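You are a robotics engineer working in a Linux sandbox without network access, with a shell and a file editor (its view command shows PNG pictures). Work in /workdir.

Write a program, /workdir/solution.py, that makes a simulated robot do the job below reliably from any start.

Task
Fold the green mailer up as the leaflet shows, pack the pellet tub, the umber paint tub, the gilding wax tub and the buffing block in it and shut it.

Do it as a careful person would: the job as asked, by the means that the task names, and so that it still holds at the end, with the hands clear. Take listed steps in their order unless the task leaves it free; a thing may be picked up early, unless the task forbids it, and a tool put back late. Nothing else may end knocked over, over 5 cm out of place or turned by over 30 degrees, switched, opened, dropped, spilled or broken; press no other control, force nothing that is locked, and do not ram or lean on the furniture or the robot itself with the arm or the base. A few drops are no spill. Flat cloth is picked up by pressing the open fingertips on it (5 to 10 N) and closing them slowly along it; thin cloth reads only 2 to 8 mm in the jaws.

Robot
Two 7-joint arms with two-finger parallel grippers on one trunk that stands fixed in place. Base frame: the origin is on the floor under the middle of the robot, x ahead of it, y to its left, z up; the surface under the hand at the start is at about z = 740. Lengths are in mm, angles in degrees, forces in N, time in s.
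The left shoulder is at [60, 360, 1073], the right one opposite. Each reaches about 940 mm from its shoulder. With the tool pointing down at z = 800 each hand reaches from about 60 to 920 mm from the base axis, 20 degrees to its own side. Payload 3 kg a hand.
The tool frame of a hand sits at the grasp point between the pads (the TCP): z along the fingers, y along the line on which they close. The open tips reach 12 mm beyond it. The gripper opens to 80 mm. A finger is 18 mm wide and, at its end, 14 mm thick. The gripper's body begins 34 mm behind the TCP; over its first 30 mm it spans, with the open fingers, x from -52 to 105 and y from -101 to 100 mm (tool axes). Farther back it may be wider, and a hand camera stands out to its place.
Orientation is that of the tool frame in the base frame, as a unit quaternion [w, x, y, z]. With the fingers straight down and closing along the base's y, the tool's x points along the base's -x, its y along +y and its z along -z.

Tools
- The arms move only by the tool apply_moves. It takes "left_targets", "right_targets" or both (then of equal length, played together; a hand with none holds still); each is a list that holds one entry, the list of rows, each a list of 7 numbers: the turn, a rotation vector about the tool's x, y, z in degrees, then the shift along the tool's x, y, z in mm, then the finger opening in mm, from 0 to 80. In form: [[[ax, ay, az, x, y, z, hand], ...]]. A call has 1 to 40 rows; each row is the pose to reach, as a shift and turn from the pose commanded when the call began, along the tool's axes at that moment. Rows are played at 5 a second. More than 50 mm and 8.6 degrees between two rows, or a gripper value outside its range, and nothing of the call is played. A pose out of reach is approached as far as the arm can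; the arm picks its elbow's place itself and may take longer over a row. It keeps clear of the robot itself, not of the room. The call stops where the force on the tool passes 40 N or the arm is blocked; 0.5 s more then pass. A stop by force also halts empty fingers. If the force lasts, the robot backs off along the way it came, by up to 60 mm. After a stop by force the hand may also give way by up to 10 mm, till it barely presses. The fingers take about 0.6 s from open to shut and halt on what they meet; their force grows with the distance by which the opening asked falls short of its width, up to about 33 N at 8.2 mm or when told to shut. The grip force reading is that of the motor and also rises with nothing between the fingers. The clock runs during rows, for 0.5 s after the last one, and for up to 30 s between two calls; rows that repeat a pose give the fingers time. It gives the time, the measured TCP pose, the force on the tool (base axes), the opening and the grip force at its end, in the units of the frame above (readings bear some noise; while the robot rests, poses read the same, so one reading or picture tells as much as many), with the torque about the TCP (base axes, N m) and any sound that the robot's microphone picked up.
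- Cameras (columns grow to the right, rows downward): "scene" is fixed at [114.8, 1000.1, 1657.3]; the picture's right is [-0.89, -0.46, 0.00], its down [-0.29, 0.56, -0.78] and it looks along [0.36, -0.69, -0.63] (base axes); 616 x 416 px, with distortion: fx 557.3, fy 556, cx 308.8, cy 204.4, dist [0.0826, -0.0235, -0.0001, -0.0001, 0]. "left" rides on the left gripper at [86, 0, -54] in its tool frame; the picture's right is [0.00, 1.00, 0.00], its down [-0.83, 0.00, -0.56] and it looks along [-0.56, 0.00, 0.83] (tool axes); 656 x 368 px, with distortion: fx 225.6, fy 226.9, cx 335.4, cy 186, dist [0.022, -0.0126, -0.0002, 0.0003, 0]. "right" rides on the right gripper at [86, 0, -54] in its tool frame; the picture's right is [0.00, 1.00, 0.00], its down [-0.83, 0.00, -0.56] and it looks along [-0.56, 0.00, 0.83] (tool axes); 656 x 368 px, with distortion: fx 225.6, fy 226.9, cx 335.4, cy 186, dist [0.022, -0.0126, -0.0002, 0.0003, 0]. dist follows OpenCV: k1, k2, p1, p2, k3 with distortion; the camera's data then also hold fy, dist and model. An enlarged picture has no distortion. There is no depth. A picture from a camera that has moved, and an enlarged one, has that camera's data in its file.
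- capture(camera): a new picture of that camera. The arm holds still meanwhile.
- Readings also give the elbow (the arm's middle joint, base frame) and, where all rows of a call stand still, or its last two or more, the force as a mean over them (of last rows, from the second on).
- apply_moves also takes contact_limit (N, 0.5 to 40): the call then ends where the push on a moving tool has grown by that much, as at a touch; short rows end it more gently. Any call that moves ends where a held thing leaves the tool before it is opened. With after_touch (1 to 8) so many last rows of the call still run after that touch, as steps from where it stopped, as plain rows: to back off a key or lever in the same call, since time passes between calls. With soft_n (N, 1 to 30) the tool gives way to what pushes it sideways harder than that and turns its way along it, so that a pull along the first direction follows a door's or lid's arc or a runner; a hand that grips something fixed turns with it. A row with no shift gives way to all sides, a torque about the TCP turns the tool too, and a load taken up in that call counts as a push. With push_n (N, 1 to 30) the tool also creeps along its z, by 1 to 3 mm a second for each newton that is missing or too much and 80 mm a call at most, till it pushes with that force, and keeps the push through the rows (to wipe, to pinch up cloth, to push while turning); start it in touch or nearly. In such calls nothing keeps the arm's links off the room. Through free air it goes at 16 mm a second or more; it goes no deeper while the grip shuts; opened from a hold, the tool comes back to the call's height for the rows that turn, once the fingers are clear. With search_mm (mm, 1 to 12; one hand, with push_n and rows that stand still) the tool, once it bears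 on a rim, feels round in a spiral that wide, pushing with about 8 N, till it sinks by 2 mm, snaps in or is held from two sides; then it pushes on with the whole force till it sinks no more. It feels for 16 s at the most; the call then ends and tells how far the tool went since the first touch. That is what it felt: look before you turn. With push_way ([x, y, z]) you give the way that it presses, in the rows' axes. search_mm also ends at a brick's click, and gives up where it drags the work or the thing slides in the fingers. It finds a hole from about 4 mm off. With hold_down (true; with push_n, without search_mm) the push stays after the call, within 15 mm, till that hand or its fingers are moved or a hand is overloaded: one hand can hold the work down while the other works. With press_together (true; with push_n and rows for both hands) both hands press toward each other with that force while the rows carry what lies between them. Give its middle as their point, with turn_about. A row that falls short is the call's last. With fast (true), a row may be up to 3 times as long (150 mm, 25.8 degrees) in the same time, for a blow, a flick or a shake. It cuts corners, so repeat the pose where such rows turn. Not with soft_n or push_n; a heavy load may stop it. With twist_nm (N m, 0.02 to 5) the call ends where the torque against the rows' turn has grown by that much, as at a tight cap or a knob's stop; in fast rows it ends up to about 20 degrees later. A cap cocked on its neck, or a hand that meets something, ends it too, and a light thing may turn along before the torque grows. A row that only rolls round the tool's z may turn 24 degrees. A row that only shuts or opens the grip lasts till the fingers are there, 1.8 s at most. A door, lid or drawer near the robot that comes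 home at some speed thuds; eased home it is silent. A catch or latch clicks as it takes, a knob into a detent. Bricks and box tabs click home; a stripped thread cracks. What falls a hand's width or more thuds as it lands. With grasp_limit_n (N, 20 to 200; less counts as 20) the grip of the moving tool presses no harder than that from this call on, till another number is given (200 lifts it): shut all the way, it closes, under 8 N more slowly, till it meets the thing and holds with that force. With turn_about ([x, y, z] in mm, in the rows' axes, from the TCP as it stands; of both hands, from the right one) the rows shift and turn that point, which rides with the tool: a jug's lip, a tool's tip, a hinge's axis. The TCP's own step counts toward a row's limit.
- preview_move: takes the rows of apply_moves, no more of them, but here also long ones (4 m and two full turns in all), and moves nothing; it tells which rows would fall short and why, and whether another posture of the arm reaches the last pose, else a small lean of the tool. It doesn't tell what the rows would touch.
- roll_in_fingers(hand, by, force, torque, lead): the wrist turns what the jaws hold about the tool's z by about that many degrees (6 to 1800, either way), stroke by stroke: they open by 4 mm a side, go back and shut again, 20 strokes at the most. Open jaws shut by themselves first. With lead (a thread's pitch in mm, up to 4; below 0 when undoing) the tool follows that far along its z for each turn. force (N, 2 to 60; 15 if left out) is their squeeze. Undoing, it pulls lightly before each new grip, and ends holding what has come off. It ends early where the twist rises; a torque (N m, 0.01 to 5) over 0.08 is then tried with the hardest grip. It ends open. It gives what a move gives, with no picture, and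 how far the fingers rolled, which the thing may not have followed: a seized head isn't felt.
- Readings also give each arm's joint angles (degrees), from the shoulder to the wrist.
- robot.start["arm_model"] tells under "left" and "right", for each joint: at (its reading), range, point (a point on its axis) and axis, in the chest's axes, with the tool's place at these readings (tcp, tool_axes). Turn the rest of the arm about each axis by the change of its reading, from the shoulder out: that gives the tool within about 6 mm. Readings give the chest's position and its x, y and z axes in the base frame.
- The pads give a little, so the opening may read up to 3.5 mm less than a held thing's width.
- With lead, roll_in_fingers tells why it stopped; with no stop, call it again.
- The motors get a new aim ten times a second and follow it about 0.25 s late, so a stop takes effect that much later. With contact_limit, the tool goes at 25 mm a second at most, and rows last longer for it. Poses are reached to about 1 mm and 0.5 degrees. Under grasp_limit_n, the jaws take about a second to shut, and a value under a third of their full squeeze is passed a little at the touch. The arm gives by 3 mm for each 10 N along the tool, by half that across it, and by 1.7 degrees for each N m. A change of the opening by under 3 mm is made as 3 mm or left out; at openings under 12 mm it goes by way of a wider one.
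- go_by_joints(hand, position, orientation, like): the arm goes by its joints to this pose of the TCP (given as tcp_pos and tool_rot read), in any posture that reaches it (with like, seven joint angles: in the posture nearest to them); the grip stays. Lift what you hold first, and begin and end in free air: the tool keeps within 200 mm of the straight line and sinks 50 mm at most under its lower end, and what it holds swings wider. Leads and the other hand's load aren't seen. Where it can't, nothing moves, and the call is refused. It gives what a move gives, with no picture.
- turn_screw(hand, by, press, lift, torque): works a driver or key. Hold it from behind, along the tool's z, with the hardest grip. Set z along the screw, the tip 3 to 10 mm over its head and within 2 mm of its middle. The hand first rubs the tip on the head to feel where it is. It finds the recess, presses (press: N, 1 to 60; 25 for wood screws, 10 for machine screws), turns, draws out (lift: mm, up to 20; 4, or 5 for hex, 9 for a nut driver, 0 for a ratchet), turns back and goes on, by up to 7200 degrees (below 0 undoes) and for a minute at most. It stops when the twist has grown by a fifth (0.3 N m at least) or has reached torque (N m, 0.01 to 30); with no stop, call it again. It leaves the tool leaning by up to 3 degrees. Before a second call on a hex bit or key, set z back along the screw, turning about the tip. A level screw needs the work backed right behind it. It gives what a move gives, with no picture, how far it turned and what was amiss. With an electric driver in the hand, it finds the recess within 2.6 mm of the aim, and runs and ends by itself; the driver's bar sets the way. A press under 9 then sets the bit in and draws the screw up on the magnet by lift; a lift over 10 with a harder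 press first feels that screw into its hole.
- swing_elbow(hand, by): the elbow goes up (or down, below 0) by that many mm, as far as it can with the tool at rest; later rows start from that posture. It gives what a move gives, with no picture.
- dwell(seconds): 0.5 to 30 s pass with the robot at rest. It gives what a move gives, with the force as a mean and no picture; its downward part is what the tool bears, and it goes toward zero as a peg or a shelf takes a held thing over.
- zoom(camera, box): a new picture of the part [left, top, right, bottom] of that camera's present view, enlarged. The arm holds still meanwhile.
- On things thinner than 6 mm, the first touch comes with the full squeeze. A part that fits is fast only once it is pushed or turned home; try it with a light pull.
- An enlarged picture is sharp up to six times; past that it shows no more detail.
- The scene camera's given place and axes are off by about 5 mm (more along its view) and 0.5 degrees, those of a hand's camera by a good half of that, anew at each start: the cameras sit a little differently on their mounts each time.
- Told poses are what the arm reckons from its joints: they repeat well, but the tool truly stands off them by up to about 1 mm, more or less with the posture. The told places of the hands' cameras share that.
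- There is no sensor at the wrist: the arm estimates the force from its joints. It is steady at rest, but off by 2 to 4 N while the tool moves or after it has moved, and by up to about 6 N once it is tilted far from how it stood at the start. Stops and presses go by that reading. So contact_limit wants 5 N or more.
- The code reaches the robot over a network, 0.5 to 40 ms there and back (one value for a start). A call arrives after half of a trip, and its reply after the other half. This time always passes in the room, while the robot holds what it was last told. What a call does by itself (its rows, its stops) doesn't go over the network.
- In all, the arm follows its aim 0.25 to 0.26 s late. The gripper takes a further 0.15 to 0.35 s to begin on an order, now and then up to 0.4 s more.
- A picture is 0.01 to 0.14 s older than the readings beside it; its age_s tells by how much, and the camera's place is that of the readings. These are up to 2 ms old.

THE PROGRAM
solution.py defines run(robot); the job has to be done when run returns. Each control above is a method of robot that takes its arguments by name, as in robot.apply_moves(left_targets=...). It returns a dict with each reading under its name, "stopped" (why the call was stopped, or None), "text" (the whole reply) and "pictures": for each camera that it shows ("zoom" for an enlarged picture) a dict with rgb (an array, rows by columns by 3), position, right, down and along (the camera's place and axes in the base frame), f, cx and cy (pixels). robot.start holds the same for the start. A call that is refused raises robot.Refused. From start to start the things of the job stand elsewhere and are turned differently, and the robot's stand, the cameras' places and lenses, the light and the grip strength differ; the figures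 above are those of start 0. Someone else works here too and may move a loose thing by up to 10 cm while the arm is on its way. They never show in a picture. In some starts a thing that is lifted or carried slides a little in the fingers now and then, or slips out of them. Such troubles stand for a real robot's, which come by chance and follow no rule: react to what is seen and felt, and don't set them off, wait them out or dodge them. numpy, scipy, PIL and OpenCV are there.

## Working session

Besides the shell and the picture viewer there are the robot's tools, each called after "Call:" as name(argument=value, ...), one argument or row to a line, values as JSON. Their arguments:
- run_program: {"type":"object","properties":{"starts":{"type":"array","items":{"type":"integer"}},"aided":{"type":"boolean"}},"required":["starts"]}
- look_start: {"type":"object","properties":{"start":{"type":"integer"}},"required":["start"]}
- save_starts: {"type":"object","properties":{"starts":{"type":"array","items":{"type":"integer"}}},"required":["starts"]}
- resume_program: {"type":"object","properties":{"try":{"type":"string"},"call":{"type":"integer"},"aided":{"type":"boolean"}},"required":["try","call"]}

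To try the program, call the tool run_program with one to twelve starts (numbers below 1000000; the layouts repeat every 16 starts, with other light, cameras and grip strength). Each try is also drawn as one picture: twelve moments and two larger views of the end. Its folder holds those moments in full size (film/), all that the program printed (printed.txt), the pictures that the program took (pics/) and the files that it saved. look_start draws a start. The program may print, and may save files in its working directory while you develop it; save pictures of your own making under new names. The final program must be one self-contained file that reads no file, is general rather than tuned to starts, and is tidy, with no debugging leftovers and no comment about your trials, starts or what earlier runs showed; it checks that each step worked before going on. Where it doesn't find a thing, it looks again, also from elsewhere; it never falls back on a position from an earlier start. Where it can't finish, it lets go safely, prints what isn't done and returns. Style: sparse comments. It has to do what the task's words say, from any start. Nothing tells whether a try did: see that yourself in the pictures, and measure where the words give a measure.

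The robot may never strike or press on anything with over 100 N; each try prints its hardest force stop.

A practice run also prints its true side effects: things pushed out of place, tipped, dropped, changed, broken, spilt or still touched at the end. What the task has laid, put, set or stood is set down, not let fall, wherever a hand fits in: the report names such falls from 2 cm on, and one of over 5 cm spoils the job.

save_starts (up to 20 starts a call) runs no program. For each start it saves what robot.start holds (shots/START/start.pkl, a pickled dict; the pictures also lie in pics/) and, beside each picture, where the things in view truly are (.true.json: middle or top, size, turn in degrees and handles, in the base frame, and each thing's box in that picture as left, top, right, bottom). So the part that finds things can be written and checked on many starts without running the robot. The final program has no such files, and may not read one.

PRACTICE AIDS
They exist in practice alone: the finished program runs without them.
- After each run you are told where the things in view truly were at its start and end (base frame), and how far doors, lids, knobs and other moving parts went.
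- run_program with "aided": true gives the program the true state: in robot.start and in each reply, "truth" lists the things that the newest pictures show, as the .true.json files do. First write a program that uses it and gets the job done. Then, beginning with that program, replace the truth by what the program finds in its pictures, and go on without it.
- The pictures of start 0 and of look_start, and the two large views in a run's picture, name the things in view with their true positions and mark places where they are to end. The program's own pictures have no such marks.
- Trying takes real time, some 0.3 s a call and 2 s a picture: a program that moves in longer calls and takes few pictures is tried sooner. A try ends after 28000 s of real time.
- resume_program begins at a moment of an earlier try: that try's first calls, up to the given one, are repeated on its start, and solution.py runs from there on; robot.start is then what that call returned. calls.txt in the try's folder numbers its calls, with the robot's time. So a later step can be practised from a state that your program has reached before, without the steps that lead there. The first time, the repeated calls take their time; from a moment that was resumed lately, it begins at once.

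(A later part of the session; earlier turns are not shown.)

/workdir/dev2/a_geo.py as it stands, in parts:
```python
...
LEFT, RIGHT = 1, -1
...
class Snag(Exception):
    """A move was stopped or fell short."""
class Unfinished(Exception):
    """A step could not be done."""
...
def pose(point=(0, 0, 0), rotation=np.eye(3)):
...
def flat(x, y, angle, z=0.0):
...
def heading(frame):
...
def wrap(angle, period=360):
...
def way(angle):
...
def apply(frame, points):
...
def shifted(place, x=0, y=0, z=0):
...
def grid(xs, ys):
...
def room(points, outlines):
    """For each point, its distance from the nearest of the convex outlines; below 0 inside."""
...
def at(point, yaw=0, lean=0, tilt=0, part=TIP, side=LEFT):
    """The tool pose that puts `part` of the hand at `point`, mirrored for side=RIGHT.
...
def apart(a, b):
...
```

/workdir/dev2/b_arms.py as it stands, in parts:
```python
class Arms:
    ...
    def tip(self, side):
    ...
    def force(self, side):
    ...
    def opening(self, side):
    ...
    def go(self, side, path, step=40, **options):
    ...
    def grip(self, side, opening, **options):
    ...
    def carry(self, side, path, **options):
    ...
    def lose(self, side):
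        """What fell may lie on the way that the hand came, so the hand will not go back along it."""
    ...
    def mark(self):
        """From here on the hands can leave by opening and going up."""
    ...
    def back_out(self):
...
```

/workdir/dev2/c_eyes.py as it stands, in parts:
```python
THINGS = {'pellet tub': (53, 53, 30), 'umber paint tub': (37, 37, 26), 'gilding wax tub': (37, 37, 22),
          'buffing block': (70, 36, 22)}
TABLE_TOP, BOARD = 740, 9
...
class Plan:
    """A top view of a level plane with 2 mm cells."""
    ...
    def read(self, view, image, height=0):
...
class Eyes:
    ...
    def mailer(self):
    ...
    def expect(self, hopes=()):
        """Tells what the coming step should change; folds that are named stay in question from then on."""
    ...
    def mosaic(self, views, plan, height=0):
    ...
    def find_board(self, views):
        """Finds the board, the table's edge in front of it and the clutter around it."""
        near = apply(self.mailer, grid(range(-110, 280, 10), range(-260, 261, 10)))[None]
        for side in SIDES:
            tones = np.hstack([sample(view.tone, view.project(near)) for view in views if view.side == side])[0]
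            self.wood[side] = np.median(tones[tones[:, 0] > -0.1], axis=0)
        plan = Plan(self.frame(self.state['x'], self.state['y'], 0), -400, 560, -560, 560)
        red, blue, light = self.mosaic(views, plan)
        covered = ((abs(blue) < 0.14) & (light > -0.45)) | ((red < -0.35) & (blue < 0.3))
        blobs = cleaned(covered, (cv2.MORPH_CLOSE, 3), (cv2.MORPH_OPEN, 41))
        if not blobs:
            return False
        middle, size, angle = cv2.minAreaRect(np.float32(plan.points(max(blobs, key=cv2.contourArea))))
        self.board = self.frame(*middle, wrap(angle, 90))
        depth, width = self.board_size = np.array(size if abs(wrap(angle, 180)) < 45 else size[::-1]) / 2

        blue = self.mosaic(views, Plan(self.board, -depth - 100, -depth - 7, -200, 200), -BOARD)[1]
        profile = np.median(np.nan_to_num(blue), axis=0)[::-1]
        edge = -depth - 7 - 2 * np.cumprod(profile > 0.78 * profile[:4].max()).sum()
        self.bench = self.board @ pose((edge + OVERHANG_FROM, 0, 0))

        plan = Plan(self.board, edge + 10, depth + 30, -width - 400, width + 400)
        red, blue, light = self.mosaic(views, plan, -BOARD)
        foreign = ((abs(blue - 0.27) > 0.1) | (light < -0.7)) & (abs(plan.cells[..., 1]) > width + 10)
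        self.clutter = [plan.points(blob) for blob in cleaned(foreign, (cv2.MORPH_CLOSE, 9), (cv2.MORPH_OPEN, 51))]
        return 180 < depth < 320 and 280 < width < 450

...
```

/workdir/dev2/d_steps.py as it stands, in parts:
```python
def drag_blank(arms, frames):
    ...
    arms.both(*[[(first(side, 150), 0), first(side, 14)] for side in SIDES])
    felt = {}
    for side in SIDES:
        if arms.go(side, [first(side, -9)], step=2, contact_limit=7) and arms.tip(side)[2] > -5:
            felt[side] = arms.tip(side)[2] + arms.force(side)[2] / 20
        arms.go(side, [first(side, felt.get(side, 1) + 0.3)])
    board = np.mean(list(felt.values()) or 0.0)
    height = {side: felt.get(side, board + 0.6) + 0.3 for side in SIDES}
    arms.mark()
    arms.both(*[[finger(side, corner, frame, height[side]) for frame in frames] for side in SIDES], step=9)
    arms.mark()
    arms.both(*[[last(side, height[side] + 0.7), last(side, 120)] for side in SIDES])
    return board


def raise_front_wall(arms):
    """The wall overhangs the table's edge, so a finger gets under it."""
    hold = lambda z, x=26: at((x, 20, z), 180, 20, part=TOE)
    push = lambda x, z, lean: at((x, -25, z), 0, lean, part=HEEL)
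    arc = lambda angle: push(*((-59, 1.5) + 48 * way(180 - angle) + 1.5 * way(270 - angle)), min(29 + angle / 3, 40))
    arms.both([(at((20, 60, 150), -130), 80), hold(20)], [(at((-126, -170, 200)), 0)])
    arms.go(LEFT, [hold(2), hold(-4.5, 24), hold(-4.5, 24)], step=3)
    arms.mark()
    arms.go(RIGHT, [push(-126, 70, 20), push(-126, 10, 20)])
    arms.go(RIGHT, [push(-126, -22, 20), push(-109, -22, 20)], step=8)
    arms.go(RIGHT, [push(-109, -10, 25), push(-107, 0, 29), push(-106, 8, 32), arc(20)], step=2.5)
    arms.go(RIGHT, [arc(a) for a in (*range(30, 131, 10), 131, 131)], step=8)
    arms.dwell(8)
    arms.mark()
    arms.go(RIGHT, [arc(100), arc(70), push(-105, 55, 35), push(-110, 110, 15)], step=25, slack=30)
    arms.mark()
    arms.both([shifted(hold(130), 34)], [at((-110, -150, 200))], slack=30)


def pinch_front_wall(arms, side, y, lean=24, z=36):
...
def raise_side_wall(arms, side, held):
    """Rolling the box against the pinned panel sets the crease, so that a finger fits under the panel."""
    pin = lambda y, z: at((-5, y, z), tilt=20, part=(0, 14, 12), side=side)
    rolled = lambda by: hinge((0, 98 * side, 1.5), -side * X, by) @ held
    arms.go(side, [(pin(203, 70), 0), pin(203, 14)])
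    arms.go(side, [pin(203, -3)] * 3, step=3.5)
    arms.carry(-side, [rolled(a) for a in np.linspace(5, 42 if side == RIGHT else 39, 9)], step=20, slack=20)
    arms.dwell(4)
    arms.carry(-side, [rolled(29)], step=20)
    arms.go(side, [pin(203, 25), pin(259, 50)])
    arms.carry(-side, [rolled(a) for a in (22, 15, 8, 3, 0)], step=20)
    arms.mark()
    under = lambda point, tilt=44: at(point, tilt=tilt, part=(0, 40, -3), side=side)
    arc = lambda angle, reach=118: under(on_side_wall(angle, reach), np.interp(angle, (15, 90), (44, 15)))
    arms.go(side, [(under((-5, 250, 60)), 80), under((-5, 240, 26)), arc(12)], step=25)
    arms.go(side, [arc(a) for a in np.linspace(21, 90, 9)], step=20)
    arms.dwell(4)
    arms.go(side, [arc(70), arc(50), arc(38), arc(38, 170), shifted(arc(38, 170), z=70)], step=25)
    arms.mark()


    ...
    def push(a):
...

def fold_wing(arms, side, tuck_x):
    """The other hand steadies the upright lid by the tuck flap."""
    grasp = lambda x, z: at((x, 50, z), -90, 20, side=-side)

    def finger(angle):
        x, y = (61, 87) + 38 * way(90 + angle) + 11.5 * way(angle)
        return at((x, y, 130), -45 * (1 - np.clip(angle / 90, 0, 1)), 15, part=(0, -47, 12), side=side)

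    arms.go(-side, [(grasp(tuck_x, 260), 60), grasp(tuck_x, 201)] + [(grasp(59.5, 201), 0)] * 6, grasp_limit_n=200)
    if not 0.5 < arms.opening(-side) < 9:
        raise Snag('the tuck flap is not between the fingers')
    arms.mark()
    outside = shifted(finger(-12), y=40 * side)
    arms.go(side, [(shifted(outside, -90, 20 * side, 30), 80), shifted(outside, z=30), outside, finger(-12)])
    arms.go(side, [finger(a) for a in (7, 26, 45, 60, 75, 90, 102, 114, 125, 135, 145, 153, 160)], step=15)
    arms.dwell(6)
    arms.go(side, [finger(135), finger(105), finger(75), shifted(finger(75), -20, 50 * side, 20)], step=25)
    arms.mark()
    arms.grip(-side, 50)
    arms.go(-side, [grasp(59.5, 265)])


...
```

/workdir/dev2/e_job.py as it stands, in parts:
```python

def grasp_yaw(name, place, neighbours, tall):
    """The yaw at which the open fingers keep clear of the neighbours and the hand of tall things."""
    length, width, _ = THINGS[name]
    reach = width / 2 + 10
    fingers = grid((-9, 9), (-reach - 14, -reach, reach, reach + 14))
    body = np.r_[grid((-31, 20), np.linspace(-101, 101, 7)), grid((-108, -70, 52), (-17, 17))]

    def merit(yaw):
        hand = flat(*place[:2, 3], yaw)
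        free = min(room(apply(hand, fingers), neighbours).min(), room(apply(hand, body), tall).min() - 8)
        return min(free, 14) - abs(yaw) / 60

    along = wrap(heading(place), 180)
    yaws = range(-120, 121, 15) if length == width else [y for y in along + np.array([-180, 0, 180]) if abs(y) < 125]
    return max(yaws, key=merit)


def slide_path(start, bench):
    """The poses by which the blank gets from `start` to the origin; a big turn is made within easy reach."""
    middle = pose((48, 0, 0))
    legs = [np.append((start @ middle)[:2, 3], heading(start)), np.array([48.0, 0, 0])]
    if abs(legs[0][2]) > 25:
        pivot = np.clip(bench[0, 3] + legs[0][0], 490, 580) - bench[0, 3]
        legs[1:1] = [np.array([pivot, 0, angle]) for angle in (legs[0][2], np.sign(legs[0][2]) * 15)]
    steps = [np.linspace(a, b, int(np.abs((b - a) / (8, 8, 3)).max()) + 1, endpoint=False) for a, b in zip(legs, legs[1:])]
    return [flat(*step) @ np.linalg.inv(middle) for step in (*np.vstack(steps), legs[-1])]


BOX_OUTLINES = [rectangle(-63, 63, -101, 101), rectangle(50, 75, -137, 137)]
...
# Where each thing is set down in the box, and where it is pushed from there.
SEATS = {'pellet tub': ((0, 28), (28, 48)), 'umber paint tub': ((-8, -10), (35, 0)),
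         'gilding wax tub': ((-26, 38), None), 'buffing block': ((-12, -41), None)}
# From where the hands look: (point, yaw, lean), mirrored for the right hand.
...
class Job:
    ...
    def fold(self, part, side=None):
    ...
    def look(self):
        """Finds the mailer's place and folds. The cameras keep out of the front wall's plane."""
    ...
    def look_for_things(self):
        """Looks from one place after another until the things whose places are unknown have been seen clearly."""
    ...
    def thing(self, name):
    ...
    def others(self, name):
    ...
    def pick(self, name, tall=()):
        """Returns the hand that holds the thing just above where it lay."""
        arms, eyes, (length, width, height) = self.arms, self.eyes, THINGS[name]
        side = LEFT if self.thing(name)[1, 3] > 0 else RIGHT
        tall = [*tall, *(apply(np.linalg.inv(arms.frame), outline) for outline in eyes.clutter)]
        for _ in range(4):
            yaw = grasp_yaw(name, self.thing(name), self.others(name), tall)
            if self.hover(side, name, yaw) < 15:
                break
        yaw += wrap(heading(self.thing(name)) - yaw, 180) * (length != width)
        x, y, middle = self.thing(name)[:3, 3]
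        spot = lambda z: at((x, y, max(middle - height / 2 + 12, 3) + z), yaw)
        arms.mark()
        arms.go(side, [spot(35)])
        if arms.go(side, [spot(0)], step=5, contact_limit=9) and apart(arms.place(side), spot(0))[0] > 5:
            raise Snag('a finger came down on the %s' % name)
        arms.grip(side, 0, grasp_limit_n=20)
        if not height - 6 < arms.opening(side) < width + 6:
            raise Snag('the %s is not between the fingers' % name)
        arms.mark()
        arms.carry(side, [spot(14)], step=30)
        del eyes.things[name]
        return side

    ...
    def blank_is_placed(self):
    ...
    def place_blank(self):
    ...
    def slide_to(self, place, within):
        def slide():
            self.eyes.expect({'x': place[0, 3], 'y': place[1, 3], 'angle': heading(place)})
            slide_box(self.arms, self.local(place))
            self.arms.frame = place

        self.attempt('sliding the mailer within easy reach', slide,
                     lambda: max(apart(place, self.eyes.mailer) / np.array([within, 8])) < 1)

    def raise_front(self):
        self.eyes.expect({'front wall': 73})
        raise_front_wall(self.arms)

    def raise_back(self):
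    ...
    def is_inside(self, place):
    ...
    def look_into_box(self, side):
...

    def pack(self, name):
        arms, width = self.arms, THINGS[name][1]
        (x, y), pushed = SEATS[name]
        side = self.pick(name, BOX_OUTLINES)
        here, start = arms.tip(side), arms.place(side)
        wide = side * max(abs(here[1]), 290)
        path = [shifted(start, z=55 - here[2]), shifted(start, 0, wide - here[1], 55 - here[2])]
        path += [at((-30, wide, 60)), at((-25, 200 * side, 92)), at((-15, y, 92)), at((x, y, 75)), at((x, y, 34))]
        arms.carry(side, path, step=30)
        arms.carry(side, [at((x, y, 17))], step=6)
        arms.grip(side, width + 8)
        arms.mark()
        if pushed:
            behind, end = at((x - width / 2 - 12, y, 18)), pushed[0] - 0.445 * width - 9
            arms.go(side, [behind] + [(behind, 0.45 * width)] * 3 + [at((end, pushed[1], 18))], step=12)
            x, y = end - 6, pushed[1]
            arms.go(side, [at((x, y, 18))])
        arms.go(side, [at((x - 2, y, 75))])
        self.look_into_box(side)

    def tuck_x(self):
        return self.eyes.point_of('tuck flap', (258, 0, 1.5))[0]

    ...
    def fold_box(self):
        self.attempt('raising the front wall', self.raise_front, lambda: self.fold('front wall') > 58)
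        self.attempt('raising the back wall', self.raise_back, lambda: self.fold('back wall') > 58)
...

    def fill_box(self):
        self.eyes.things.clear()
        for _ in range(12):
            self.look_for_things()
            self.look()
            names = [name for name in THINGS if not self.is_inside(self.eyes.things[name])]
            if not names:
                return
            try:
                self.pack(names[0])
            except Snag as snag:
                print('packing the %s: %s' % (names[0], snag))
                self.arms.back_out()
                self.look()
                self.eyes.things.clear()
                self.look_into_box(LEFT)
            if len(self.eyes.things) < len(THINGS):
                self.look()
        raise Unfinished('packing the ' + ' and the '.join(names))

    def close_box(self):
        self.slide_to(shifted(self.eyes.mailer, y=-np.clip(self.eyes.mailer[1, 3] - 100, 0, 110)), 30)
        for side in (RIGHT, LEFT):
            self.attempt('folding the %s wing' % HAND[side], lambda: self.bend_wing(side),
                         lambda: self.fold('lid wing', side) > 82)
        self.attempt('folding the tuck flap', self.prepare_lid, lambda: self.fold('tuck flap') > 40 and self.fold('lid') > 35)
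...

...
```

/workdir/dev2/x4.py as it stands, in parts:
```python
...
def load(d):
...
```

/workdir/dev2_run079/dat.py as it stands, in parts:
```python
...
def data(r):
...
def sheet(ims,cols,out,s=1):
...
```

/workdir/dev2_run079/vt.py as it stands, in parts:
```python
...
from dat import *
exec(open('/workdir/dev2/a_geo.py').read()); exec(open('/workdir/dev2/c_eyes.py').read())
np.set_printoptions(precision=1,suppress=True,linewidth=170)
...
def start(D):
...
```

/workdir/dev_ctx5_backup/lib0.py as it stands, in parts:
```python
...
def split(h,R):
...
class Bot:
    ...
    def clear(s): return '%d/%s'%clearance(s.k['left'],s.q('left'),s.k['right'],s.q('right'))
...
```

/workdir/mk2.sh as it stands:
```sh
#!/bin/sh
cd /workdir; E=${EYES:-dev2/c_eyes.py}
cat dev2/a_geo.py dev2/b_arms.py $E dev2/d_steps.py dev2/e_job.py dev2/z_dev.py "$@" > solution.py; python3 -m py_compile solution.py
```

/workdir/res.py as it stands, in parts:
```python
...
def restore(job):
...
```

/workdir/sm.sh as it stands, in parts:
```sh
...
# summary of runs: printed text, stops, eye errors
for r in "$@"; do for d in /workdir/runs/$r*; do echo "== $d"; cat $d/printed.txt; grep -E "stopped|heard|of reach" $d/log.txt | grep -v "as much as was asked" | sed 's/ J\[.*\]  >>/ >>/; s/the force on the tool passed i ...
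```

```bash
cd /workdir && n=$(grep "left the tool" runs/081_start7/log.txt | tail -1 | cut -d' ' -f1); awk -v n=$n '$1>=n-8 && $1<=n+32' runs/081_start7/log.txt | sed 's/the force on the tool passed its limit/F/; s/ J\[.*\]//' | cut -c1-220; grep "limit at" runs/081_start7/log.txt | sed 's/the force on the tool passed its limit/F/' | cut -c1-220; echo; grep -B3 -A3 "limit at" runs/081_start20/log.txt | sed 's/the force on the tool passed its limit/F/' | cut -c1-220; grep -B2 -A1 "left the tool" runs/081_start58/log.txt | cut -c1-200
```

```text
242 EYE True 0.87 at[528.7,125.6,-1.3] err[-0.3,0.6,-0.3] BW=89/89
243 hover:1163 M[0,-1,0] y0 r[133,-209,111]F[0,0,-2]w56
244 THINGS buf 0.93 [-2.2,-3.7,0.7]
245 pick:1182 M[0,-1,0] y0 r[136,-211,48]F[0,0,0]w56
246 pick:1183 M[0,-1,0] y0 r[135,-211,12]F[-1,-1,0]w56
247 pick:1185 M[0,-1,0] y0 r[135,-211,13]F[0,-1,-1]w35
248 pick:1189 M[0,-1,0] y0 buf[136,-209,24] r[135,-210,26]F[0,-1,-1]w35
249 pack:1339 M[0,-1,0] y0 buf[-18,-120,10] r[-17,-77,93]F[0,0,0]w7  >> stopped in row 20 (right hand): the held thing left the tool
250 back_out:283 M[0,-1,0] y0 l[-130,180,330]F[0,0,0]w80 r[-17,-77,93]F[0,0,0]w40
251 back_out:284 M[0,-1,0] y0 l[-130,180,330]F[1,1,0]w80 r[-17,-77,213]F[1,0,0]w40
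252 look:1135 M[0,-1,0] y0 l[-130,180,330]F[0,-2,0]w80 r[-131,-180,330]F[1,-1,-2]w80
253 settle:157 M[0,-1,0] y0
255 EYE True 0.87 at[528.7,125.2,-1.4] err[-0.3,0.2,-0.4] BW=89/89
256 look_into_box:1326 M[0,0,0] y0 l[-16,0,114]F[0,1,4]w80
257 THINGS pel 0.92 [3.8,1.0,0.7] pai 0.96 [-2.0,1.1,0.7] wax 0.86 [3.1,0.6,0.7]
258 look:1135 M[0,0,0] y0 l[-131,180,330]F[0,-1,-1]w80 r[-130,-180,330]F[0,-1,-1]w80
260 EYE True 0.86 at[528.5,125.7,-1.2] err[-0.5,0.7,-0.2] BW=89/89
261 look_for_things:1145 M[1,-1,0] y0 l[-40,291,290]F[-2,-2,0]w80 r[-42,-289,291]F[-1,-2,0]w80
263 THINGS buf 0.88 [-1.4,-5.2,0.7]
264 look:1135 M[1,-1,0] y0 l[-131,181,330]F[1,1,3]w80 r[-130,-180,331]F[2,-1,-1]w80
266 EYE True 0.86 at[527.8,125.0,-1.2] err[-1.2,-0.0,-0.2] BW=89/89
267 hover:1163 M[1,0,0] y0 r[-19,-124,111]F[0,0,0]w56
268 THINGS buf 0.93 [1.5,-0.7,0.7]
269 pick:1182 M[3,2,0] y0 RIW=86 RWT=94 r[-14,-118,59]F[-7,-5,24]w55
270 pick:1183 M[3,1,0] y0 r[-14,-118,58]F[1,0,-1]w56  >> stopped in row 2 (right hand): F at 42 N
271 pick:1183 M[3,-2,0] y0 RWT=93 l[-129,181,330]F[-1,0,1]w80 r[-15,-120,14]F[0,0,0]w56  >> stopped in row 11 (right hand): the force on the tool changed by as much as was asked; the commanded pose now lies on the row's 
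272 pick:1185 M[3,-6,0] y0 buf[-17,-124,10] wax[-27,34,13] RIW=88 pel[34,41,17] pai[36,-6,15] r[-15,-120,14]F[1,1,-2]w45
273 back_out:279 M[4,-6,0] y0 l[-129,181,330]F[1,0,1]w80 r[-19,-125,110]F[1,1,-1]w56
274 back_out:283 M[4,-6,0] y0 l[-129,181,330]F[1,1,1]w80 r[-19,-125,110]F[1,1,-1]w56
275 back_out:284 M[4,-6,0] y0 l[-129,181,330]F[2,2,2]w80 r[-18,-124,230]F[0,-1,-2]w56
276 look:1135 M[4,-6,0] y0 l[-130,180,330]F[1,2,1]w80 r[-130,-179,331]F[1,-1,-1]w80
278 EYE True 0.86 at[529.7,119.3,-1.8] err[-2.3,0.3,-0.8] BW=89/89
279 look_into_box:1326 M[2,0,0] y1 l[-15,-1,115]F[1,0,1]w80
280 THINGS pel 0.92 [3.7,0.7,0.7] pai 0.97 [-0.7,1.4,0.7] wax 0.87 [2.9,0.1,0.7]
281 look:1135 M[2,0,0] y1 l[-130,179,329]F[0,1,0]w80 r[-129,-179,331]F[1,-1,-1]w80
270 pick:1183 M[3,1,0] y0 r[-14,-118,58]F[1,0,-1]w56  >> stopped in row 2 (right hand): F at 42 N
292 pick:1182 M[1,0,0] y1 r[-19,-119,57]F[0,-1,-1]w56  >> stopped in row 2 (right hand): F at 72 N
337 pick:1182 M[0,1,0] y-0 RIW=85 RWT=94 r[-20,-120,60]F[-1,-2,3]w56  >> stopped in row 2 (right hand): F at 40 N
360 pick:1182 M[1,-1,0] y-0 r[-18,-119,57]F[1,0,0]w56  >> stopped in row 2 (right hand): F at 65 N
406 pick:1183 M[2,-1,0] y0 RWT=93 r[-15,-117,60]F[2,0,3]w56  >> stopped in row 2 (right hand): F at 74 N

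114 raise_side_wall:839 M[2,-13,63] y-0 t31 r[-4,-190,6]F[-3,-1,12]w0
115 raise_side_wall:840 M[3,-4,42] y-0 t19 FW=87 ROW=11 RWT=4 l[-59,23,108]F[-2,-4,-2]w2 r[-4,-190,6]F[-3,0,13]w0
116 raise_side_wall:841 M[3,-2,40] y-0 t19 FW=86 RIW=2 ROW=14 r[-5,-246,55]F[1,1,1]w0
117 raise_side_wall:842 M[4,9,2] y-0 FW=89 ROW=8 RWT=1 l[-56,57,51]F[0,1,-1]w3  >> stopped in row 8 (left hand): F at 44 N
118 raise_side_wall:842 M[4,8,1] y-0 l[-56,57,49]F[-1,1,2]w3 r[-5,-246,54]F[1,-1,1]w0  >> stopped in row 5 (left hand): F at 40 N
119 back_out:279 M[0,-10,48] y-0 t20 RIW=6 RWT=6 l[-59,21,109]F[-3,-1,-2]w3 r[-5,-189,7]F[0,1,6]w0  >> stopped in row 19 (right hand): F at 42 N
120 back_out:279 M[3,6,1] y-0 l[-57,59,44]F[-1,-6,18]w3 r[-61,-183,329]F[0,1,-1]w80
121 back_out:283 M[3,7,1] y-0 FW=74 l[-57,60,44]F[0,0,-2]w40 r[-60,-183,329]F[-1,0,0]w80
122 back_out:284 M[3,7,1] y-0 l[-57,62,164]F[-1,0,-2]w40 r[-59,-183,328]F[0,-1,0]w80
273 pick:1185 M[1,0,1] y0 buf[85,-323,11] r[83,-323,11]F[1,0,1]w35
274 pick:1189 M[1,0,1] y0 r[83,-323,26]F[0,2,0]w36
275 pack:1339 M[1,0,1] y0 r[83,-323,35]F[0,1,-1]w14  >> stopped in row 1 (right hand): the held thing left the tool
276 back_out:283 M[1,0,1] y0 l[-128,178,330]F[1,-1,-2]w80 r[83,-323,35]F[0,0,0]w40
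```

```bash
cd /workdir && cat > dev2/x8.py <<'E'
from vt import *
import os
ims=[]
for r in sorted((os.path.basename(p) for a in sys.argv[1:] for p in glob.glob('/workdir/runs/%s*'%a)),key=lambda r:int(r.split('start')[1])%16):
    D=pickle.load(open('/workdir/runs/'+r+'/data.pkl','rb'))[:6]
    for d in D: d['pic']=dict(d['pic'],rgb=cv2.imdecode(d['pic']['rgb'],1))
    e,V,ok=start(D); depth=e.board_size[0]
    blue=e.mosaic(V,Plan(e.board,-depth-100,-depth-1,-200,200),-BOARD)[1]
    prof=np.median(np.nan_to_num(blue),axis=0)[::-1]
    L=[l for l in open('/workdir/runs/'+r+'/log.txt') if 'raise_front_wall' in l]
    print(r[:3],int(r.split('start')[1])%16,'front %.0f edge %.0f'%(e.board[0,3]-depth,e.bench[0,3]-97),'h%.1f'%heading(e.board),' '.join('%d'%(100*p) for p in prof[:30:1]),'|',L[3].split(' r')[-1].strip()[:40])
    if r in('081_start22',): sheet([v.rgb for v in V[:4]],2,'e1.png',.9)
E
cd dev2 && python3 x8.py 079 080 081
```

```text
079 0 front 397 edge 382 h0.5 8 14 20 23 24 23 22 18 14 10 8 7 7 7 6 7 7 7 7 7 7 6 6 6 6 6 6 6 7 7 | [-118,-25,-25]F[-2,0,0]w0
081 0 front 397 edge 380 h0.3 9 16 22 25 26 25 24 21 17 13 12 11 11 11 11 11 11 11 11 11 11 11 11 11 11 11 10 10 10 11 | [-118,-25,-25]F[-4,-1,1]w0
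079 1 front 350 edge 331 h-1.0 8 15 21 24 26 26 26 25 24 20 16 13 12 11 11 11 11 11 11 11 11 11 11 12 12 11 11 11 11 11 | [-118,-25,-26]F[-2,0,0]w0
079 2 front 350 edge 329 h0.3 8 15 21 25 26 26 26 26 24 21 18 17 16 16 16 16 16 17 16 16 16 16 16 15 14 14 14 14 13 13 | [-118,-25,-24]F[-1,1,0]w0
080 3 front 352 edge 331 h0.8 7 14 20 24 25 25 25 25 25 23 19 15 13 12 11 11 11 11 11 11 11 11 11 11 12 11 10 10 10 10 | [-118,-25,-25]F[0,-2,2]w0
081 3 front 353 edge 332 h1.0 7 14 20 23 25 25 25 25 24 22 18 14 12 10 10 9 10 10 10 10 10 10 10 10 10 9 9 9 8 8 | [-119,-25,-25]F[-5,0,0]w0
080 4 front 406 edge 379 h0.0 21 25 25 26 26 26 26 26 26 26 26 25 22 17 14 13 12 12 12 12 12 12 12 12 12 11 11 12 12 11 | [-118,-25,-25]F[-1,1,-1]w0
081 4 front 406 edge 379 h0.0 21 24 25 26 26 26 26 26 26 26 26 24 22 17 14 13 12 12 12 12 12 12 11 11 11 12 12 12 12 12 | [-117,-24,-25]F[-2,0,-1]w0
081 4 front 409 edge 380 h0.0 19 23 25 26 26 26 26 26 26 26 26 26 24 21 16 14 13 13 13 13 13 13 12 12 12 12 12 12 12 12 | [-118,-25,-25]F[-2,0,-3]w0
080 5 front 455 edge 430 h0.0 10 17 21 23 23 23 23 23 23 23 21 18 14 10 8 8 8 8 8 8 8 8 8 7 7 7 7 7 7 7 | [-119,-25,-25]F[-5,-1,-1]w0
081 5 front 455 edge 432 h0.0 11 17 22 23 23 23 23 23 23 23 21 18 13 10 8 8 8 8 8 8 8 8 8 7 7 7 7 7 7 7 | [-118,-25,-25]F[-5,0,-1]w0
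080 6 front 301 edge 294 h0.0 1 6 11 16 20 23 24 24 23 20 16 13 12 10 10 10 10 10 9 10 10 10 10 10 10 10 11 11 11 11 | [-123,-25,-25]F[-16,-3,2]w0
081 6 front 301 edge 294 h0.0 1 6 11 16 20 23 24 24 23 20 16 13 12 10 10 10 10 9 9 9 9 9 9 10 10 11 11 11 11 11 | [-123,-25,-25]F[-16,-3,3]w0
080 7 front 395 edge 380 h-1.4 20 23 25 26 25 25 21 18 15 14 13 13 13 13 13 12 12 12 12 12 12 12 12 12 12 11 12 11 11 12 | [-119,-25,-25]F[1,1,-1]w0
081 7 front 395 edge 380 h-1.4 20 23 25 26 25 24 21 18 15 14 13 13 13 13 13 12 12 12 12 12 12 12 12 12 11 11 11 11 11 12 | [-118,-25,-26]F[-3,0,-1]w0
080 8 front 351 edge 330 h0.0 3 9 16 22 25 25 25 24 23 20 16 13 11 11 11 11 11 11 11 11 11 11 11 10 11 11 10 10 10 10 | [-118,-25,-25]F[-2,-1,-2]w0
081 8 front 351 edge 330 h0.0 4 10 16 22 24 25 25 24 23 20 15 13 11 11 11 11 11 11 11 11 11 11 11 11 11 11 10 10 10 10 | [-118,-24,-25]F[-1,-1,-1]w0
080 9 front 409 edge 380 h1.2 7 13 20 24 26 27 27 27 27 27 27 26 25 23 19 15 13 12 12 12 12 12 12 12 12 11 12 12 11 11 | [-118,-24,-26]F[0,-2,0]w0
081 9 front 409 edge 380 h1.0 8 15 21 25 26 27 26 27 27 27 27 26 24 21 17 14 12 12 12 12 12 12 12 12 12 12 12 12 12 12 | [-118,-25,-26]F[-2,0,0]w1
080 10 front 400 edge 379 h0.0 6 12 19 24 26 27 27 27 25 23 19 15 14 14 14 13 13 13 13 13 13 13 13 13 13 13 13 12 12 12 | [-118,-24,-25]F[0,1,0]w0
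081 10 front 400 edge 381 h0.0 3 9 16 21 24 24 24 24 22 19 14 11 8 8 7 7 7 7 7 7 7 7 7 7 7 7 7 7 7 7 | [-118,-25,-25]F[1,-1,0]w0
080 11 front 444 edge 429 h0.0 10 17 22 24 24 23 20 18 13 10 8 8 8 7 7 7 7 8 8 8 8 8 8 8 8 7 7 7 8 7 | [-118,-25,-26]F[-2,0,-2]w0
079 12 front 451 edge 430 h0.0 7 13 20 24 25 25 25 24 24 22 17 12 11 10 10 11 11 11 11 11 11 11 11 11 11 11 11 11 11 11 | [-118,-26,-25]F[0,-3,1]w0
080 13 front 319 edge 280 h-0.2 5 11 18 23 25 26 26 26 26 27 27 27 27 27 27 26 26 24 22 19 17 16 15 15 15 14 14 14 14 14 | [-119,-25,-25]F[-1,0,0]w0
081 13 front 317 edge 280 h-0.4 4 11 18 23 25 25 25 25 26 26 26 26 26 25 25 25 24 22 19 15 13 12 11 11 11 11 11 11 11 11 | [-117,-25,-25]F[0,0,0]w0
080 14 front 364 edge 329 h0.0 5 11 18 23 25 25 25 25 25 26 26 26 26 25 25 23 20 15 12 11 11 11 11 11 11 11 11 12 12 12 | [-118,-25,-25]F[-3,1,-2]w0
080 15 front 356 edge 331 h-0.5 9 15 20 24 26 27 27 27 27 27 26 24 20 16 14 14 14 14 13 13 13 13 13 13 13 14 14 13 13 13 | [-118,-25,-25]F[-2,0,1]w0
081 15 front 356 edge 331 h0.0 8 15 21 25 26 26 26 26 26 26 26 23 19 15 13 13 12 12 12 12 12 12 12 12 12 12 12 12 12 12 | [-118,-25,-25]F[-2,-1,-1]w0
```

View /workdir/pics/e1.png

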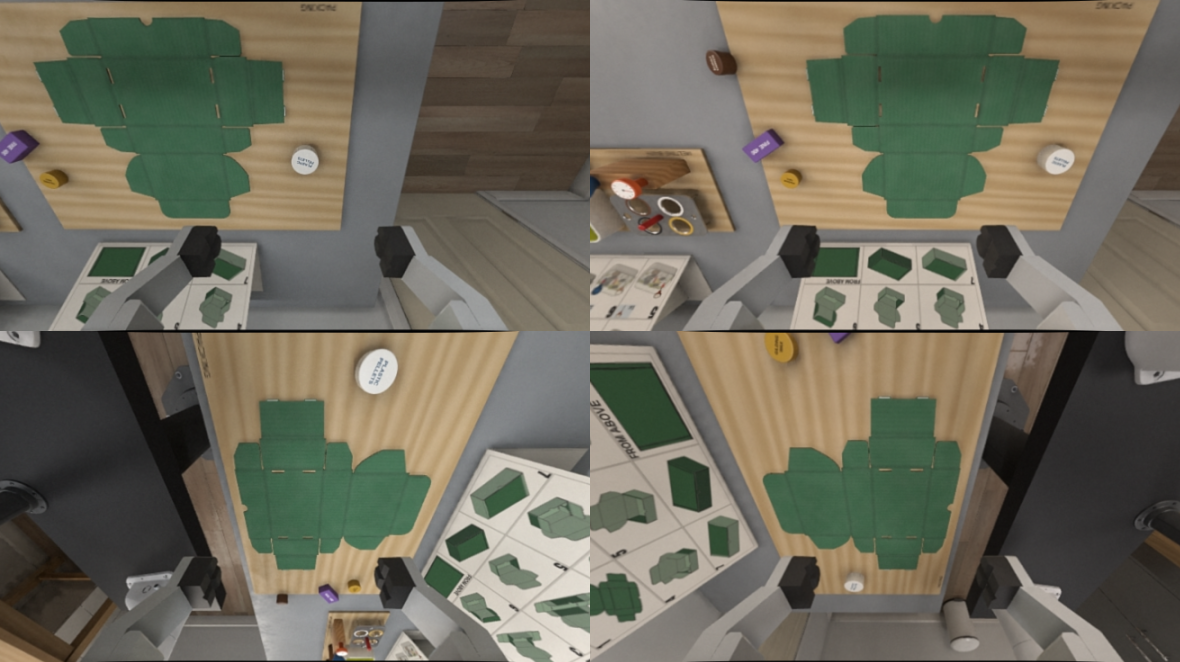

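```bash
cd /workdir; cp -r dev2 dev2_run081; python3 - <<'E'
def sub(f,*pairs):
    s=open(f).read()
    for a,b in pairs:
        assert s.count(a)==1,(f,a,s.count(a))
        s=s.replace(a,b)
    open(f,'w').write(s)

sub('dev2/c_eyes.py',('''        edge = -depth - 7 - 2 * np.cumprod(profile > 0.78 * profile[:4].max()).sum()
''','''        peak = profile[:5].argmax()
        edge = -depth - 7 - 2 * (peak + np.cumprod(profile[peak:] > 0.78 * profile[peak]).sum())
'''))
sub('dev2/b_arms.py',)
sub('dev2/d_steps.py',
('''    """The wall overhangs the table's edge, so a finger gets under it."""
''','''    """A finger gets under the wall where it overhangs the table's edge. Returns False if the table is in the way."""
'''),
('''    arms.go(RIGHT, [push(-126, -22, 20), push(-109, -22, 20)], step=8)
''','''    if arms.go(RIGHT, [push(-126, -22, 20), push(-109, -22, 20)], step=5, contact_limit=15):
        return False
'''),
('''[at((-110, -150, 200))], slack=30)
''','''[at((-110, -150, 200))], slack=30)
    return True
'''),
('''    arms.carry(-side, [rolled(a) for a in (22, 15, 8, 3, 0)], step=20)
    arms.mark()
''','''    arms.mark()
    arms.carry(-side, [rolled(22), rolled(15)], step=20)
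    arms.carry(-side, [rolled(8), rolled(3), held], step=20, contact_limit=18)
    arms.mark()
    if apart(arms.place(-side), held)[0] > 7:
        raise Snag('the mailer slid in the fingers')
'''),
('''def fold_wing(arms''','''def push_back(arms, side, width, start, goal):
    """Shoves a round tub toward the back wall, where the upright lid leaves the hand no room."""
    behind, end = at((start[0] - width / 2 - 12, start[1], 18)), goal[0] - 0.445 * width - 9
    over = shifted(behind, z=arms.tip(side)[2] - 18)
    arms.go(side, [over] + [(over, 0.45 * width)] * 3 + [behind, at((end, goal[1], 18)), at((end - 6, goal[1], 18))], step=12)


def drag_by_top(arms, side, top, goal):
    """Slides a thing over the box's floor under the shut fingertips."""
    start = np.clip(top[:2], (-42, -63), (8, 63))
    arms.go(side, [(at((*start, 100)), 0), at((*start, 66)), at((*start, top[2] + 8))], step=15)
    arms.mark()
    if not arms.go(side, [at((*start, top[2] - 7))], step=2, contact_limit=7):
        raise Snag('the fingers missed its top')
    z, end = arms.tip(side)[2] + arms.force(side)[2] / 20 - 1.5, start + goal - top[:2]
    arms.go(side, [at((*start, z)), at((*end, z)), at((*end, z)), at((*end, z + 10))], step=6)


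def fold_wing(arms'''))

s=open('dev2/e_job.py').read()
sub('dev2/e_job.py',
(s[s.index("def grasp_yaw"):s.index("def slide_path")],'''def best_grasp(name, place, neighbours, tall):
    """The yaw that keeps the open fingers clearest of the neighbours and the hand of tall things, and the room left."""
    length, width, _ = THINGS[name]
    reach = width / 2 + 10
    fingers = grid((-9, 9), (-reach - 14, -reach, reach, reach + 14))
    body = np.r_[grid((-31, 20), np.linspace(-101, 101, 7)), grid((-108, -70, 52), (-17, 17))]

    def free(yaw):
        hand = flat(*place[:2, 3], yaw)
        return min(room(apply(hand, fingers), neighbours).min(), room(apply(hand, body), tall).min() - 8, 14)

    along = wrap(heading(place), 180)
    yaws = range(-120, 121, 15) if length == width else [y for y in along + np.array([-180, 0, 180]) if abs(y) < 125]
    yaw = max(yaws, key=lambda yaw: free(yaw) - abs(yaw) / 60)
    return yaw, free(yaw)


'''),
("            yaw = grasp_yaw(name, self.thing(name), self.others(name), tall)\n","            yaw = best_grasp(name, self.thing(name), self.others(name), tall)[0]\n"),
('''        self.eyes.expect({'front wall': 73})
        raise_front_wall(self.arms)
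''','''        if self.fold('front wall') < 12 and not self.blank_is_placed():
            return self.place_blank()
        self.eyes.expect({'front wall': 73})
        if not raise_front_wall(self.arms):
            self.eyes.bench = self.eyes.bench @ pose((-8, 0, 0))
            raise Snag('the blank does not overhang the table far enough')
'''),
("self.raise_front, lambda: self.fold('front wall') > 58)","self.raise_front, lambda: self.fold('front wall') > 58, 7)"),
(s[s.index("    def pack(self"):s.index("    def tuck_x")],'''    def make_room(self, name):
        """Slides the box aside if it stands in the way of the hand that is to pick the thing."""
        place = self.thing(name)
        shifts = np.sign(place[1, 3]) * np.arange(0, 121, 20)
        by = next((y for y in shifts if best_grasp(name, shifted(place, y=y), [], BOX_OUTLINES)[1] > 0), shifts[-1])
        self.slide_to(self.eyes.mailer @ pose((0, -by, 0)), 10)

    def pack(self, name):
        arms, (x, y) = self.arms, SEATS[name][0]
        self.make_room(name)
        side = self.pick(name, BOX_OUTLINES)
        here, start = arms.tip(side), arms.place(side)
        wide = side * max(abs(here[1]), 290 if here[0] > 0 else 0)
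        path = [shifted(start, z=55 - here[2]), shifted(start, 0, wide - here[1], 55 - here[2])]
        path += [at((-30, side * max(abs(wide), 215), 60)), at((-20, 200 * side, 92)), at((-10, y, 92)), at((x, y, 75)), at((x, y, 34))]
        arms.carry(side, path, step=30)
        arms.carry(side, [at((x, y, 17))], step=6)
        arms.grip(side, THINGS[name][1] + 8)
        arms.mark()
        self.stow(side, name)

    def is_astray(self, name):
        spot = self.thing(name)[:2, 3]
        return spot[0] < 14 and np.linalg.norm(spot - SEATS[name][-1]) > 16

    def reseat(self, name):
        top = self.thing(name)[:3, 3] + THINGS[name][2] / 2 * Z
        side = LEFT if self.eyes.mailer[1, 3] > 0 else RIGHT
        self.arms.go(side, [at((-15, 0, 130))])
        drag_by_top(self.arms, side, top, SEATS[name][0])
        self.stow(side, name)

    def stow(self, side, name):
        if len(SEATS[name]) > 1:
            push_back(self.arms, side, THINGS[name][1], *SEATS[name])
        self.arms.go(side, [at((*self.arms.tip(side)[:2] - (2, 0), 75))])
        self.look_into_box(side)

'''),
('''SEATS = {'pellet tub': ((0, 28), (28, 48)), 'umber paint tub': ((-8, -10), (35, 0)),
         'gilding wax tub': ((-26, 38), None), 'buffing block': ((-12, -41), None)}''',
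'''SEATS = {'pellet tub': [(0, 28), (28, 48)], 'umber paint tub': [(-8, -10), (35, 0)],
         'gilding wax tub': [(-26, 38)], 'buffing block': [(-12, -41)]}'''),
(s[s.index("    def fill_box"):s.index("    def close_box")],'''    def fill_box(self):
        eyes, reseated = self.eyes, []
        eyes.things.clear()
        for _ in range(14):
            self.look_for_things()
            self.look()
            outside = [name for name in THINGS if not self.is_inside(eyes.things[name])]
            astray = [name for name in THINGS if name not in outside and self.is_astray(name) and reseated.count(name) < 2]
            if not astray + outside:
                return
            name = (astray + outside)[0]
            reseated += astray[:1]
            try:
                self.reseat(name) if astray else self.pack(name)
            except Snag as snag:
                print('packing the %s: %s' % (name, snag))
                self.arms.back_out()
                self.look()
                eyes.things.clear()
                self.look_into_box(LEFT)
            if len(eyes.things) < len(THINGS):
                self.look()
        raise Unfinished('packing the ' + name)

'''),
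("        self.slide_to(shifted(self.eyes.mailer, y=-np.clip(self.eyes.mailer[1, 3] - 100, 0, 110)), 30)\n",
 "        y = self.eyes.mailer[1, 3]\n        self.slide_to(shifted(self.eyes.mailer, y=np.clip(y, 0, 100) - y), 30)\n"),
("'sliding the mailer within easy reach'","'sliding the mailer'"))
E
cat > dev2/x9.py <<'E'
from x4 import *
for f in ('b_arms','d_steps','e_job'): exec(open('/workdir/dev2/%s.py'%f).read())
R=[]
for r in sorted(os.path.basename(p) for a in sys.argv[1:] for p in glob.glob('/workdir/runs/%s*'%a)):
    D=pickle.load(open('/workdir/runs/'+r+'/data.pkl','rb'))
    d=next((d for d in D if d['tag'] in('pick','hover') and d['call']>120),None)
    if not d: continue
    e=load(d); inv=np.linalg.inv(e.mailer); o=[]
    for n in THINGS:
        p=inv@e.things[n]; y,f=best_grasp(n,p,[],BOX_OUTLINES)
        if f<14: o.append((n[:3],p[:2,3].round().tolist(),round(float(y)),round(float(f))))
    if o: print(r,o)
E
cd dev2; python3 x9.py 079 080 081; python3 x8.py 080_start22 081_start22 081_start7 081_start8| cut -c1-40; grep -n "look_for_things" ../runs/081_start36/log.txt | cut -c1-60; grep -B4 -m3 "look_for_things" ../runs/081_start36/log.txt | tail -6 | cut -c1-150
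```

```text
079_start2 [('buf', [163.0, -204.0], 45, 9)]
080_start20 [('pel', [136.0, 160.0], -105, 13)]
080_start31 [('gil', [133.0, -152.0], 120, 9)]
081_start47 [('gil', [135.0, -160.0], 105, 13)]
081_start7 [('buf', [137.0, -210.0], 49, -9)]
080 6 front 301 edge 280 h0.0 1 6 11 16 
081 6 front 301 edge 280 h0.0 1 6 11 16 
081 7 front 395 edge 380 h-1.4 20 23 25 
081 8 front 351 edge 330 h0.0 4 10 16 22
5:10 look_for_things:1145 M[53,-18,2] y5 l[10,290,290]F[0,-2
17:23 look_for_things:1145 M[53,-18,2] y5 l[10,290,290]F[-1,
180:198 look_for_things:1145 M[0,1,1] y1 l[-53,293,290]F[-1,
--
193 let_go:757 M[0,1,1] y0 r[-59,-60,36]F[2,1,-4]w44
194 let_go:758 M[0,1,1] y0 r[-66,-60,105]F[1,1,-1]w44
195 look:1135 M[0,1,1] y0 l[-130,179,330]F[0,-2,-2]w80 r[-130,-180,330]F[3,0,-1]w80 J[7,-35,10,149,6,66,-80][49,-25,-10,141,-5,64,-46]
197 EYE True 0.93 at[525.6,66.3,-2.6] err[-0.4,-0.7,-0.6] BW=89/88
198 look_for_things:1145 M[0,1,1] y1 l[-53,293,290]F[-1,-1,0]w80 r[-26,-286,290]F[1,1,0]w80
```

```bash
cd /workdir && python3 - <<'E'
s=open('dev2/e_job.py').read()
s=s.replace("max(abs(here[1]), 290 if here[0] > 0 else 0)","max(abs(here[1]), 290)").replace("at((-30, side * max(abs(wide), 215), 60))","at((-30, wide, 60))")
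open('dev2/e_job.py','w').write(s)
E
cat > dev2/r_drop.py <<'E'

DROPS = [[62], [-70], [-20], [-122, -68]]
def DEV(job):
    restore(job); job.look(); a = job.arms; carry, pack = a.carry, job.pack; now = [None]
    def pack2(name): now[0] = DROPS[list(THINGS).index(name)]; pack(name)
    def carry2(side, path, **o):
        if len(path) > 5 and now[0]:
            y = now[0].pop(0); carry(side, path[:4] + [at((-12, y, 92))], **o); a.grip(side, a.opening(side) + 8); a.grip(side, 0); a.lose(side)
        carry(side, path, **o)
    a.carry, job.pack = carry2, pack2
    job.fill_box(); job.close_box()
E
python3 res.py 081_start36 195 dev2/r_drop.py
```

```text
runs/081_start36 197 look
```

Call:
resume_program(
  try="081_start36",
  call=195,
  aided=true,
)

```text
start 36: the program ran to its end; ended at 801 s after 257 calls; force stops 10, the hardest at 51 N; side effects: kit pellets was dropped, not set down; kit umber was dropped, not set down; kit wax was dropped, not set down; kit buffer was dropped, not set down; pellet tub was let fall 8 cm into its place; umber paint tub was let fall 8 cm into its place; picture: runs/082_start36/film.png
truly, at the start (base frame, mm): green mailer middle [530.0, 54.0, 750.0], turned -85.0 degrees; pellet tub middle [661.0, 312.0, 764.0], turned -17.0 degrees; green mailer inside top [534.0, 54.0, 752.0], turned -85.0 degrees; umber paint tub middle [527.0, -209.0, 762.0], turned -76.0 degrees; gilding wax tub middle [553.0, -365.0, 751.0], turned -49.0 degrees; buffing block middle [726.0, -233.0, 760.0], turned 176.0 degrees; green mailer left back ear middle [607.0, 182.0, 750.0], turned to 0.0 degrees (shut 90.0, open 0.0); green mailer back wall middle [618.0, 61.0, 750.0], turned to -0.0 degrees (shut 90.0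, open 0.0); green mailer left outer wall middle [520.0, 181.0, 750.0], turned to 0.0 degrees (shut 90.0, open 0.0); packing board middle [641.0, 73.0, 744.0], turned -90.0 degrees; green mailer left lid wing middle [696.0, 176.0, 750.0], turned to 0.0 degrees (shut 90.0, open 0.0); green mailer left wall top middle [517.0, 213.0, 750.0], turned to -0.0 degrees (shut 90.0, open 0.0); green mailer lid middle [704.0, 68.0, 750.0], turned to -0.0 degrees (shut 90.0, open 0.0); green mailer left inner wall middle [514.0, 245.0, 750.0], turned to -0.0 degrees (shut 90.0, open 0.0); green mailer left front ear middle [434.0, 167.0, 750.0], turned to -0.0 degrees (shut 90.0, open 0.0); green mailer front wall middle [443.0, 47.0, 750.0], turned to 0.0 degrees (shut 90.0, open 0.0)
truly, at the end (base frame, mm): green mailer middle [534.0, 187.0, 750.0], turned -93.0 degrees; pellet tub middle [524.0, 250.0, 767.0], turned -38.0 degrees; green mailer inside top [538.0, 186.0, 752.0], turned -93.0 degrees; umber paint tub middle [517.0, 117.0, 765.0], turned -108.0 degrees; gilding wax tub middle [510.0, 193.0, 763.0], turned -56.0 degrees; buffing block middle [512.0, 117.0, 789.0], turned 176.0 degrees; green mailer left lid wing middle [600.0, 291.0, 867.0], turned to 1.2 degrees (shut 90.0, open 0.0); green mailer left wall top middle [540.0, 282.0, 808.0], turned to 92.4 degrees (shut 90.0, open 0.0); green mailer tuck flap middle [595.0, 183.0, 949.0], turned to 0.1 degrees (shut 90.0, open 0.0); green mailer left outer wall middle [540.0, 285.0, 780.0], turned to 89.5 degrees (shut 90.0, open 0.0); dial thermometer middle [688.0, -455.0, 801.0], turned -90.0 degrees; green mailer left inner wall middle [539.0, 278.0, 780.0], turned to 86.9 degrees (shut 90.0, open 0.0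); green mailer left back ear middle [573.0, 280.0, 778.0], turned to 89.5 degrees (shut 90.0, open 0.0); green mailer lid middle [594.0, 183.0, 866.0], turned to -0.3 degrees (shut 90.0, open 0.0); green mailer front wall middle [475.0, 190.0, 779.0], turned to 90.1 degrees (shut 90.0, open 0.0); filling funnel middle [688.0, -550.0, 808.0], turned -90.0 degrees
truly, parts that move: green mailer left back ear turns from 90 (shut) to 0 (open) degrees: 0 at the start, -1.3 to 138.7 on the way, 89.5 at the end; green mailer back wall turns from 90 (shut) to 0 (open) degrees: -0 at the start, -0.4 to 89.5 on the way, 89.5 at the end; green mailer left outer wall turns from 90 (shut) to 0 (open) degrees: 0 at the start, 0 to 90.4 on the way, 89.5 at the end; green mailer left lid wing turns from 90 (shut) to 0 (open) degrees: 0 at the start, 0 to 1.3 on the way, 1.2 at the end; green mailer left wall top turns from 90 (shut) to 0 (open) degrees: -0 at the start, -0 to 99.2 on the way, 92.4 at the end; green mailer lid turns from 90 (shut) to 0 (open) degrees: -0 at the start, -0.7 to 10.7 on the way, -0.3 at the end; green mailer left inner wall turns from 90 (shut) to 0 (open) degrees: -0 at the start, -0 to 107.7 on the way, 86.9 at the end; green mailer left front ear turns from 90 (shut) to 0 (open) degrees: -0 at the start, -0 to 137.8 on the way, 89.5 at the end
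packing the pellet tub: it slipped out of the left hand
packing the pellet tub: stopped in row 5 (left hand): the force on the tool passed its limit at 43 N (the readings are from after the stop); the commanded pose is now the measured one
packing the pellet tub: stopped in row 5 (left hand): the force on the tool passed its limit at 47 N (the readings are from after the stop); the commanded pose is now the measured one
packing the umber paint tub: it slipped out of the right hand
packing the umber paint tub: stopped in row 6 (left hand): the force on the tool passed its limit at 44 N (the readings are from after the stop); the commanded pose is now the measured one
packing the umber paint tub: stopped in row 6 (left hand): the force on the tool passed its limit at 47 N (the readings are from after the stop); the commanded pose is now the measured one
packing the gilding wax tub: it slipped out of the right hand
packing the buffing block: it slipped out of the right hand
packing the buffing block: it slipped out of the right hand
Not done: finding the umber paint tub at call 452
```

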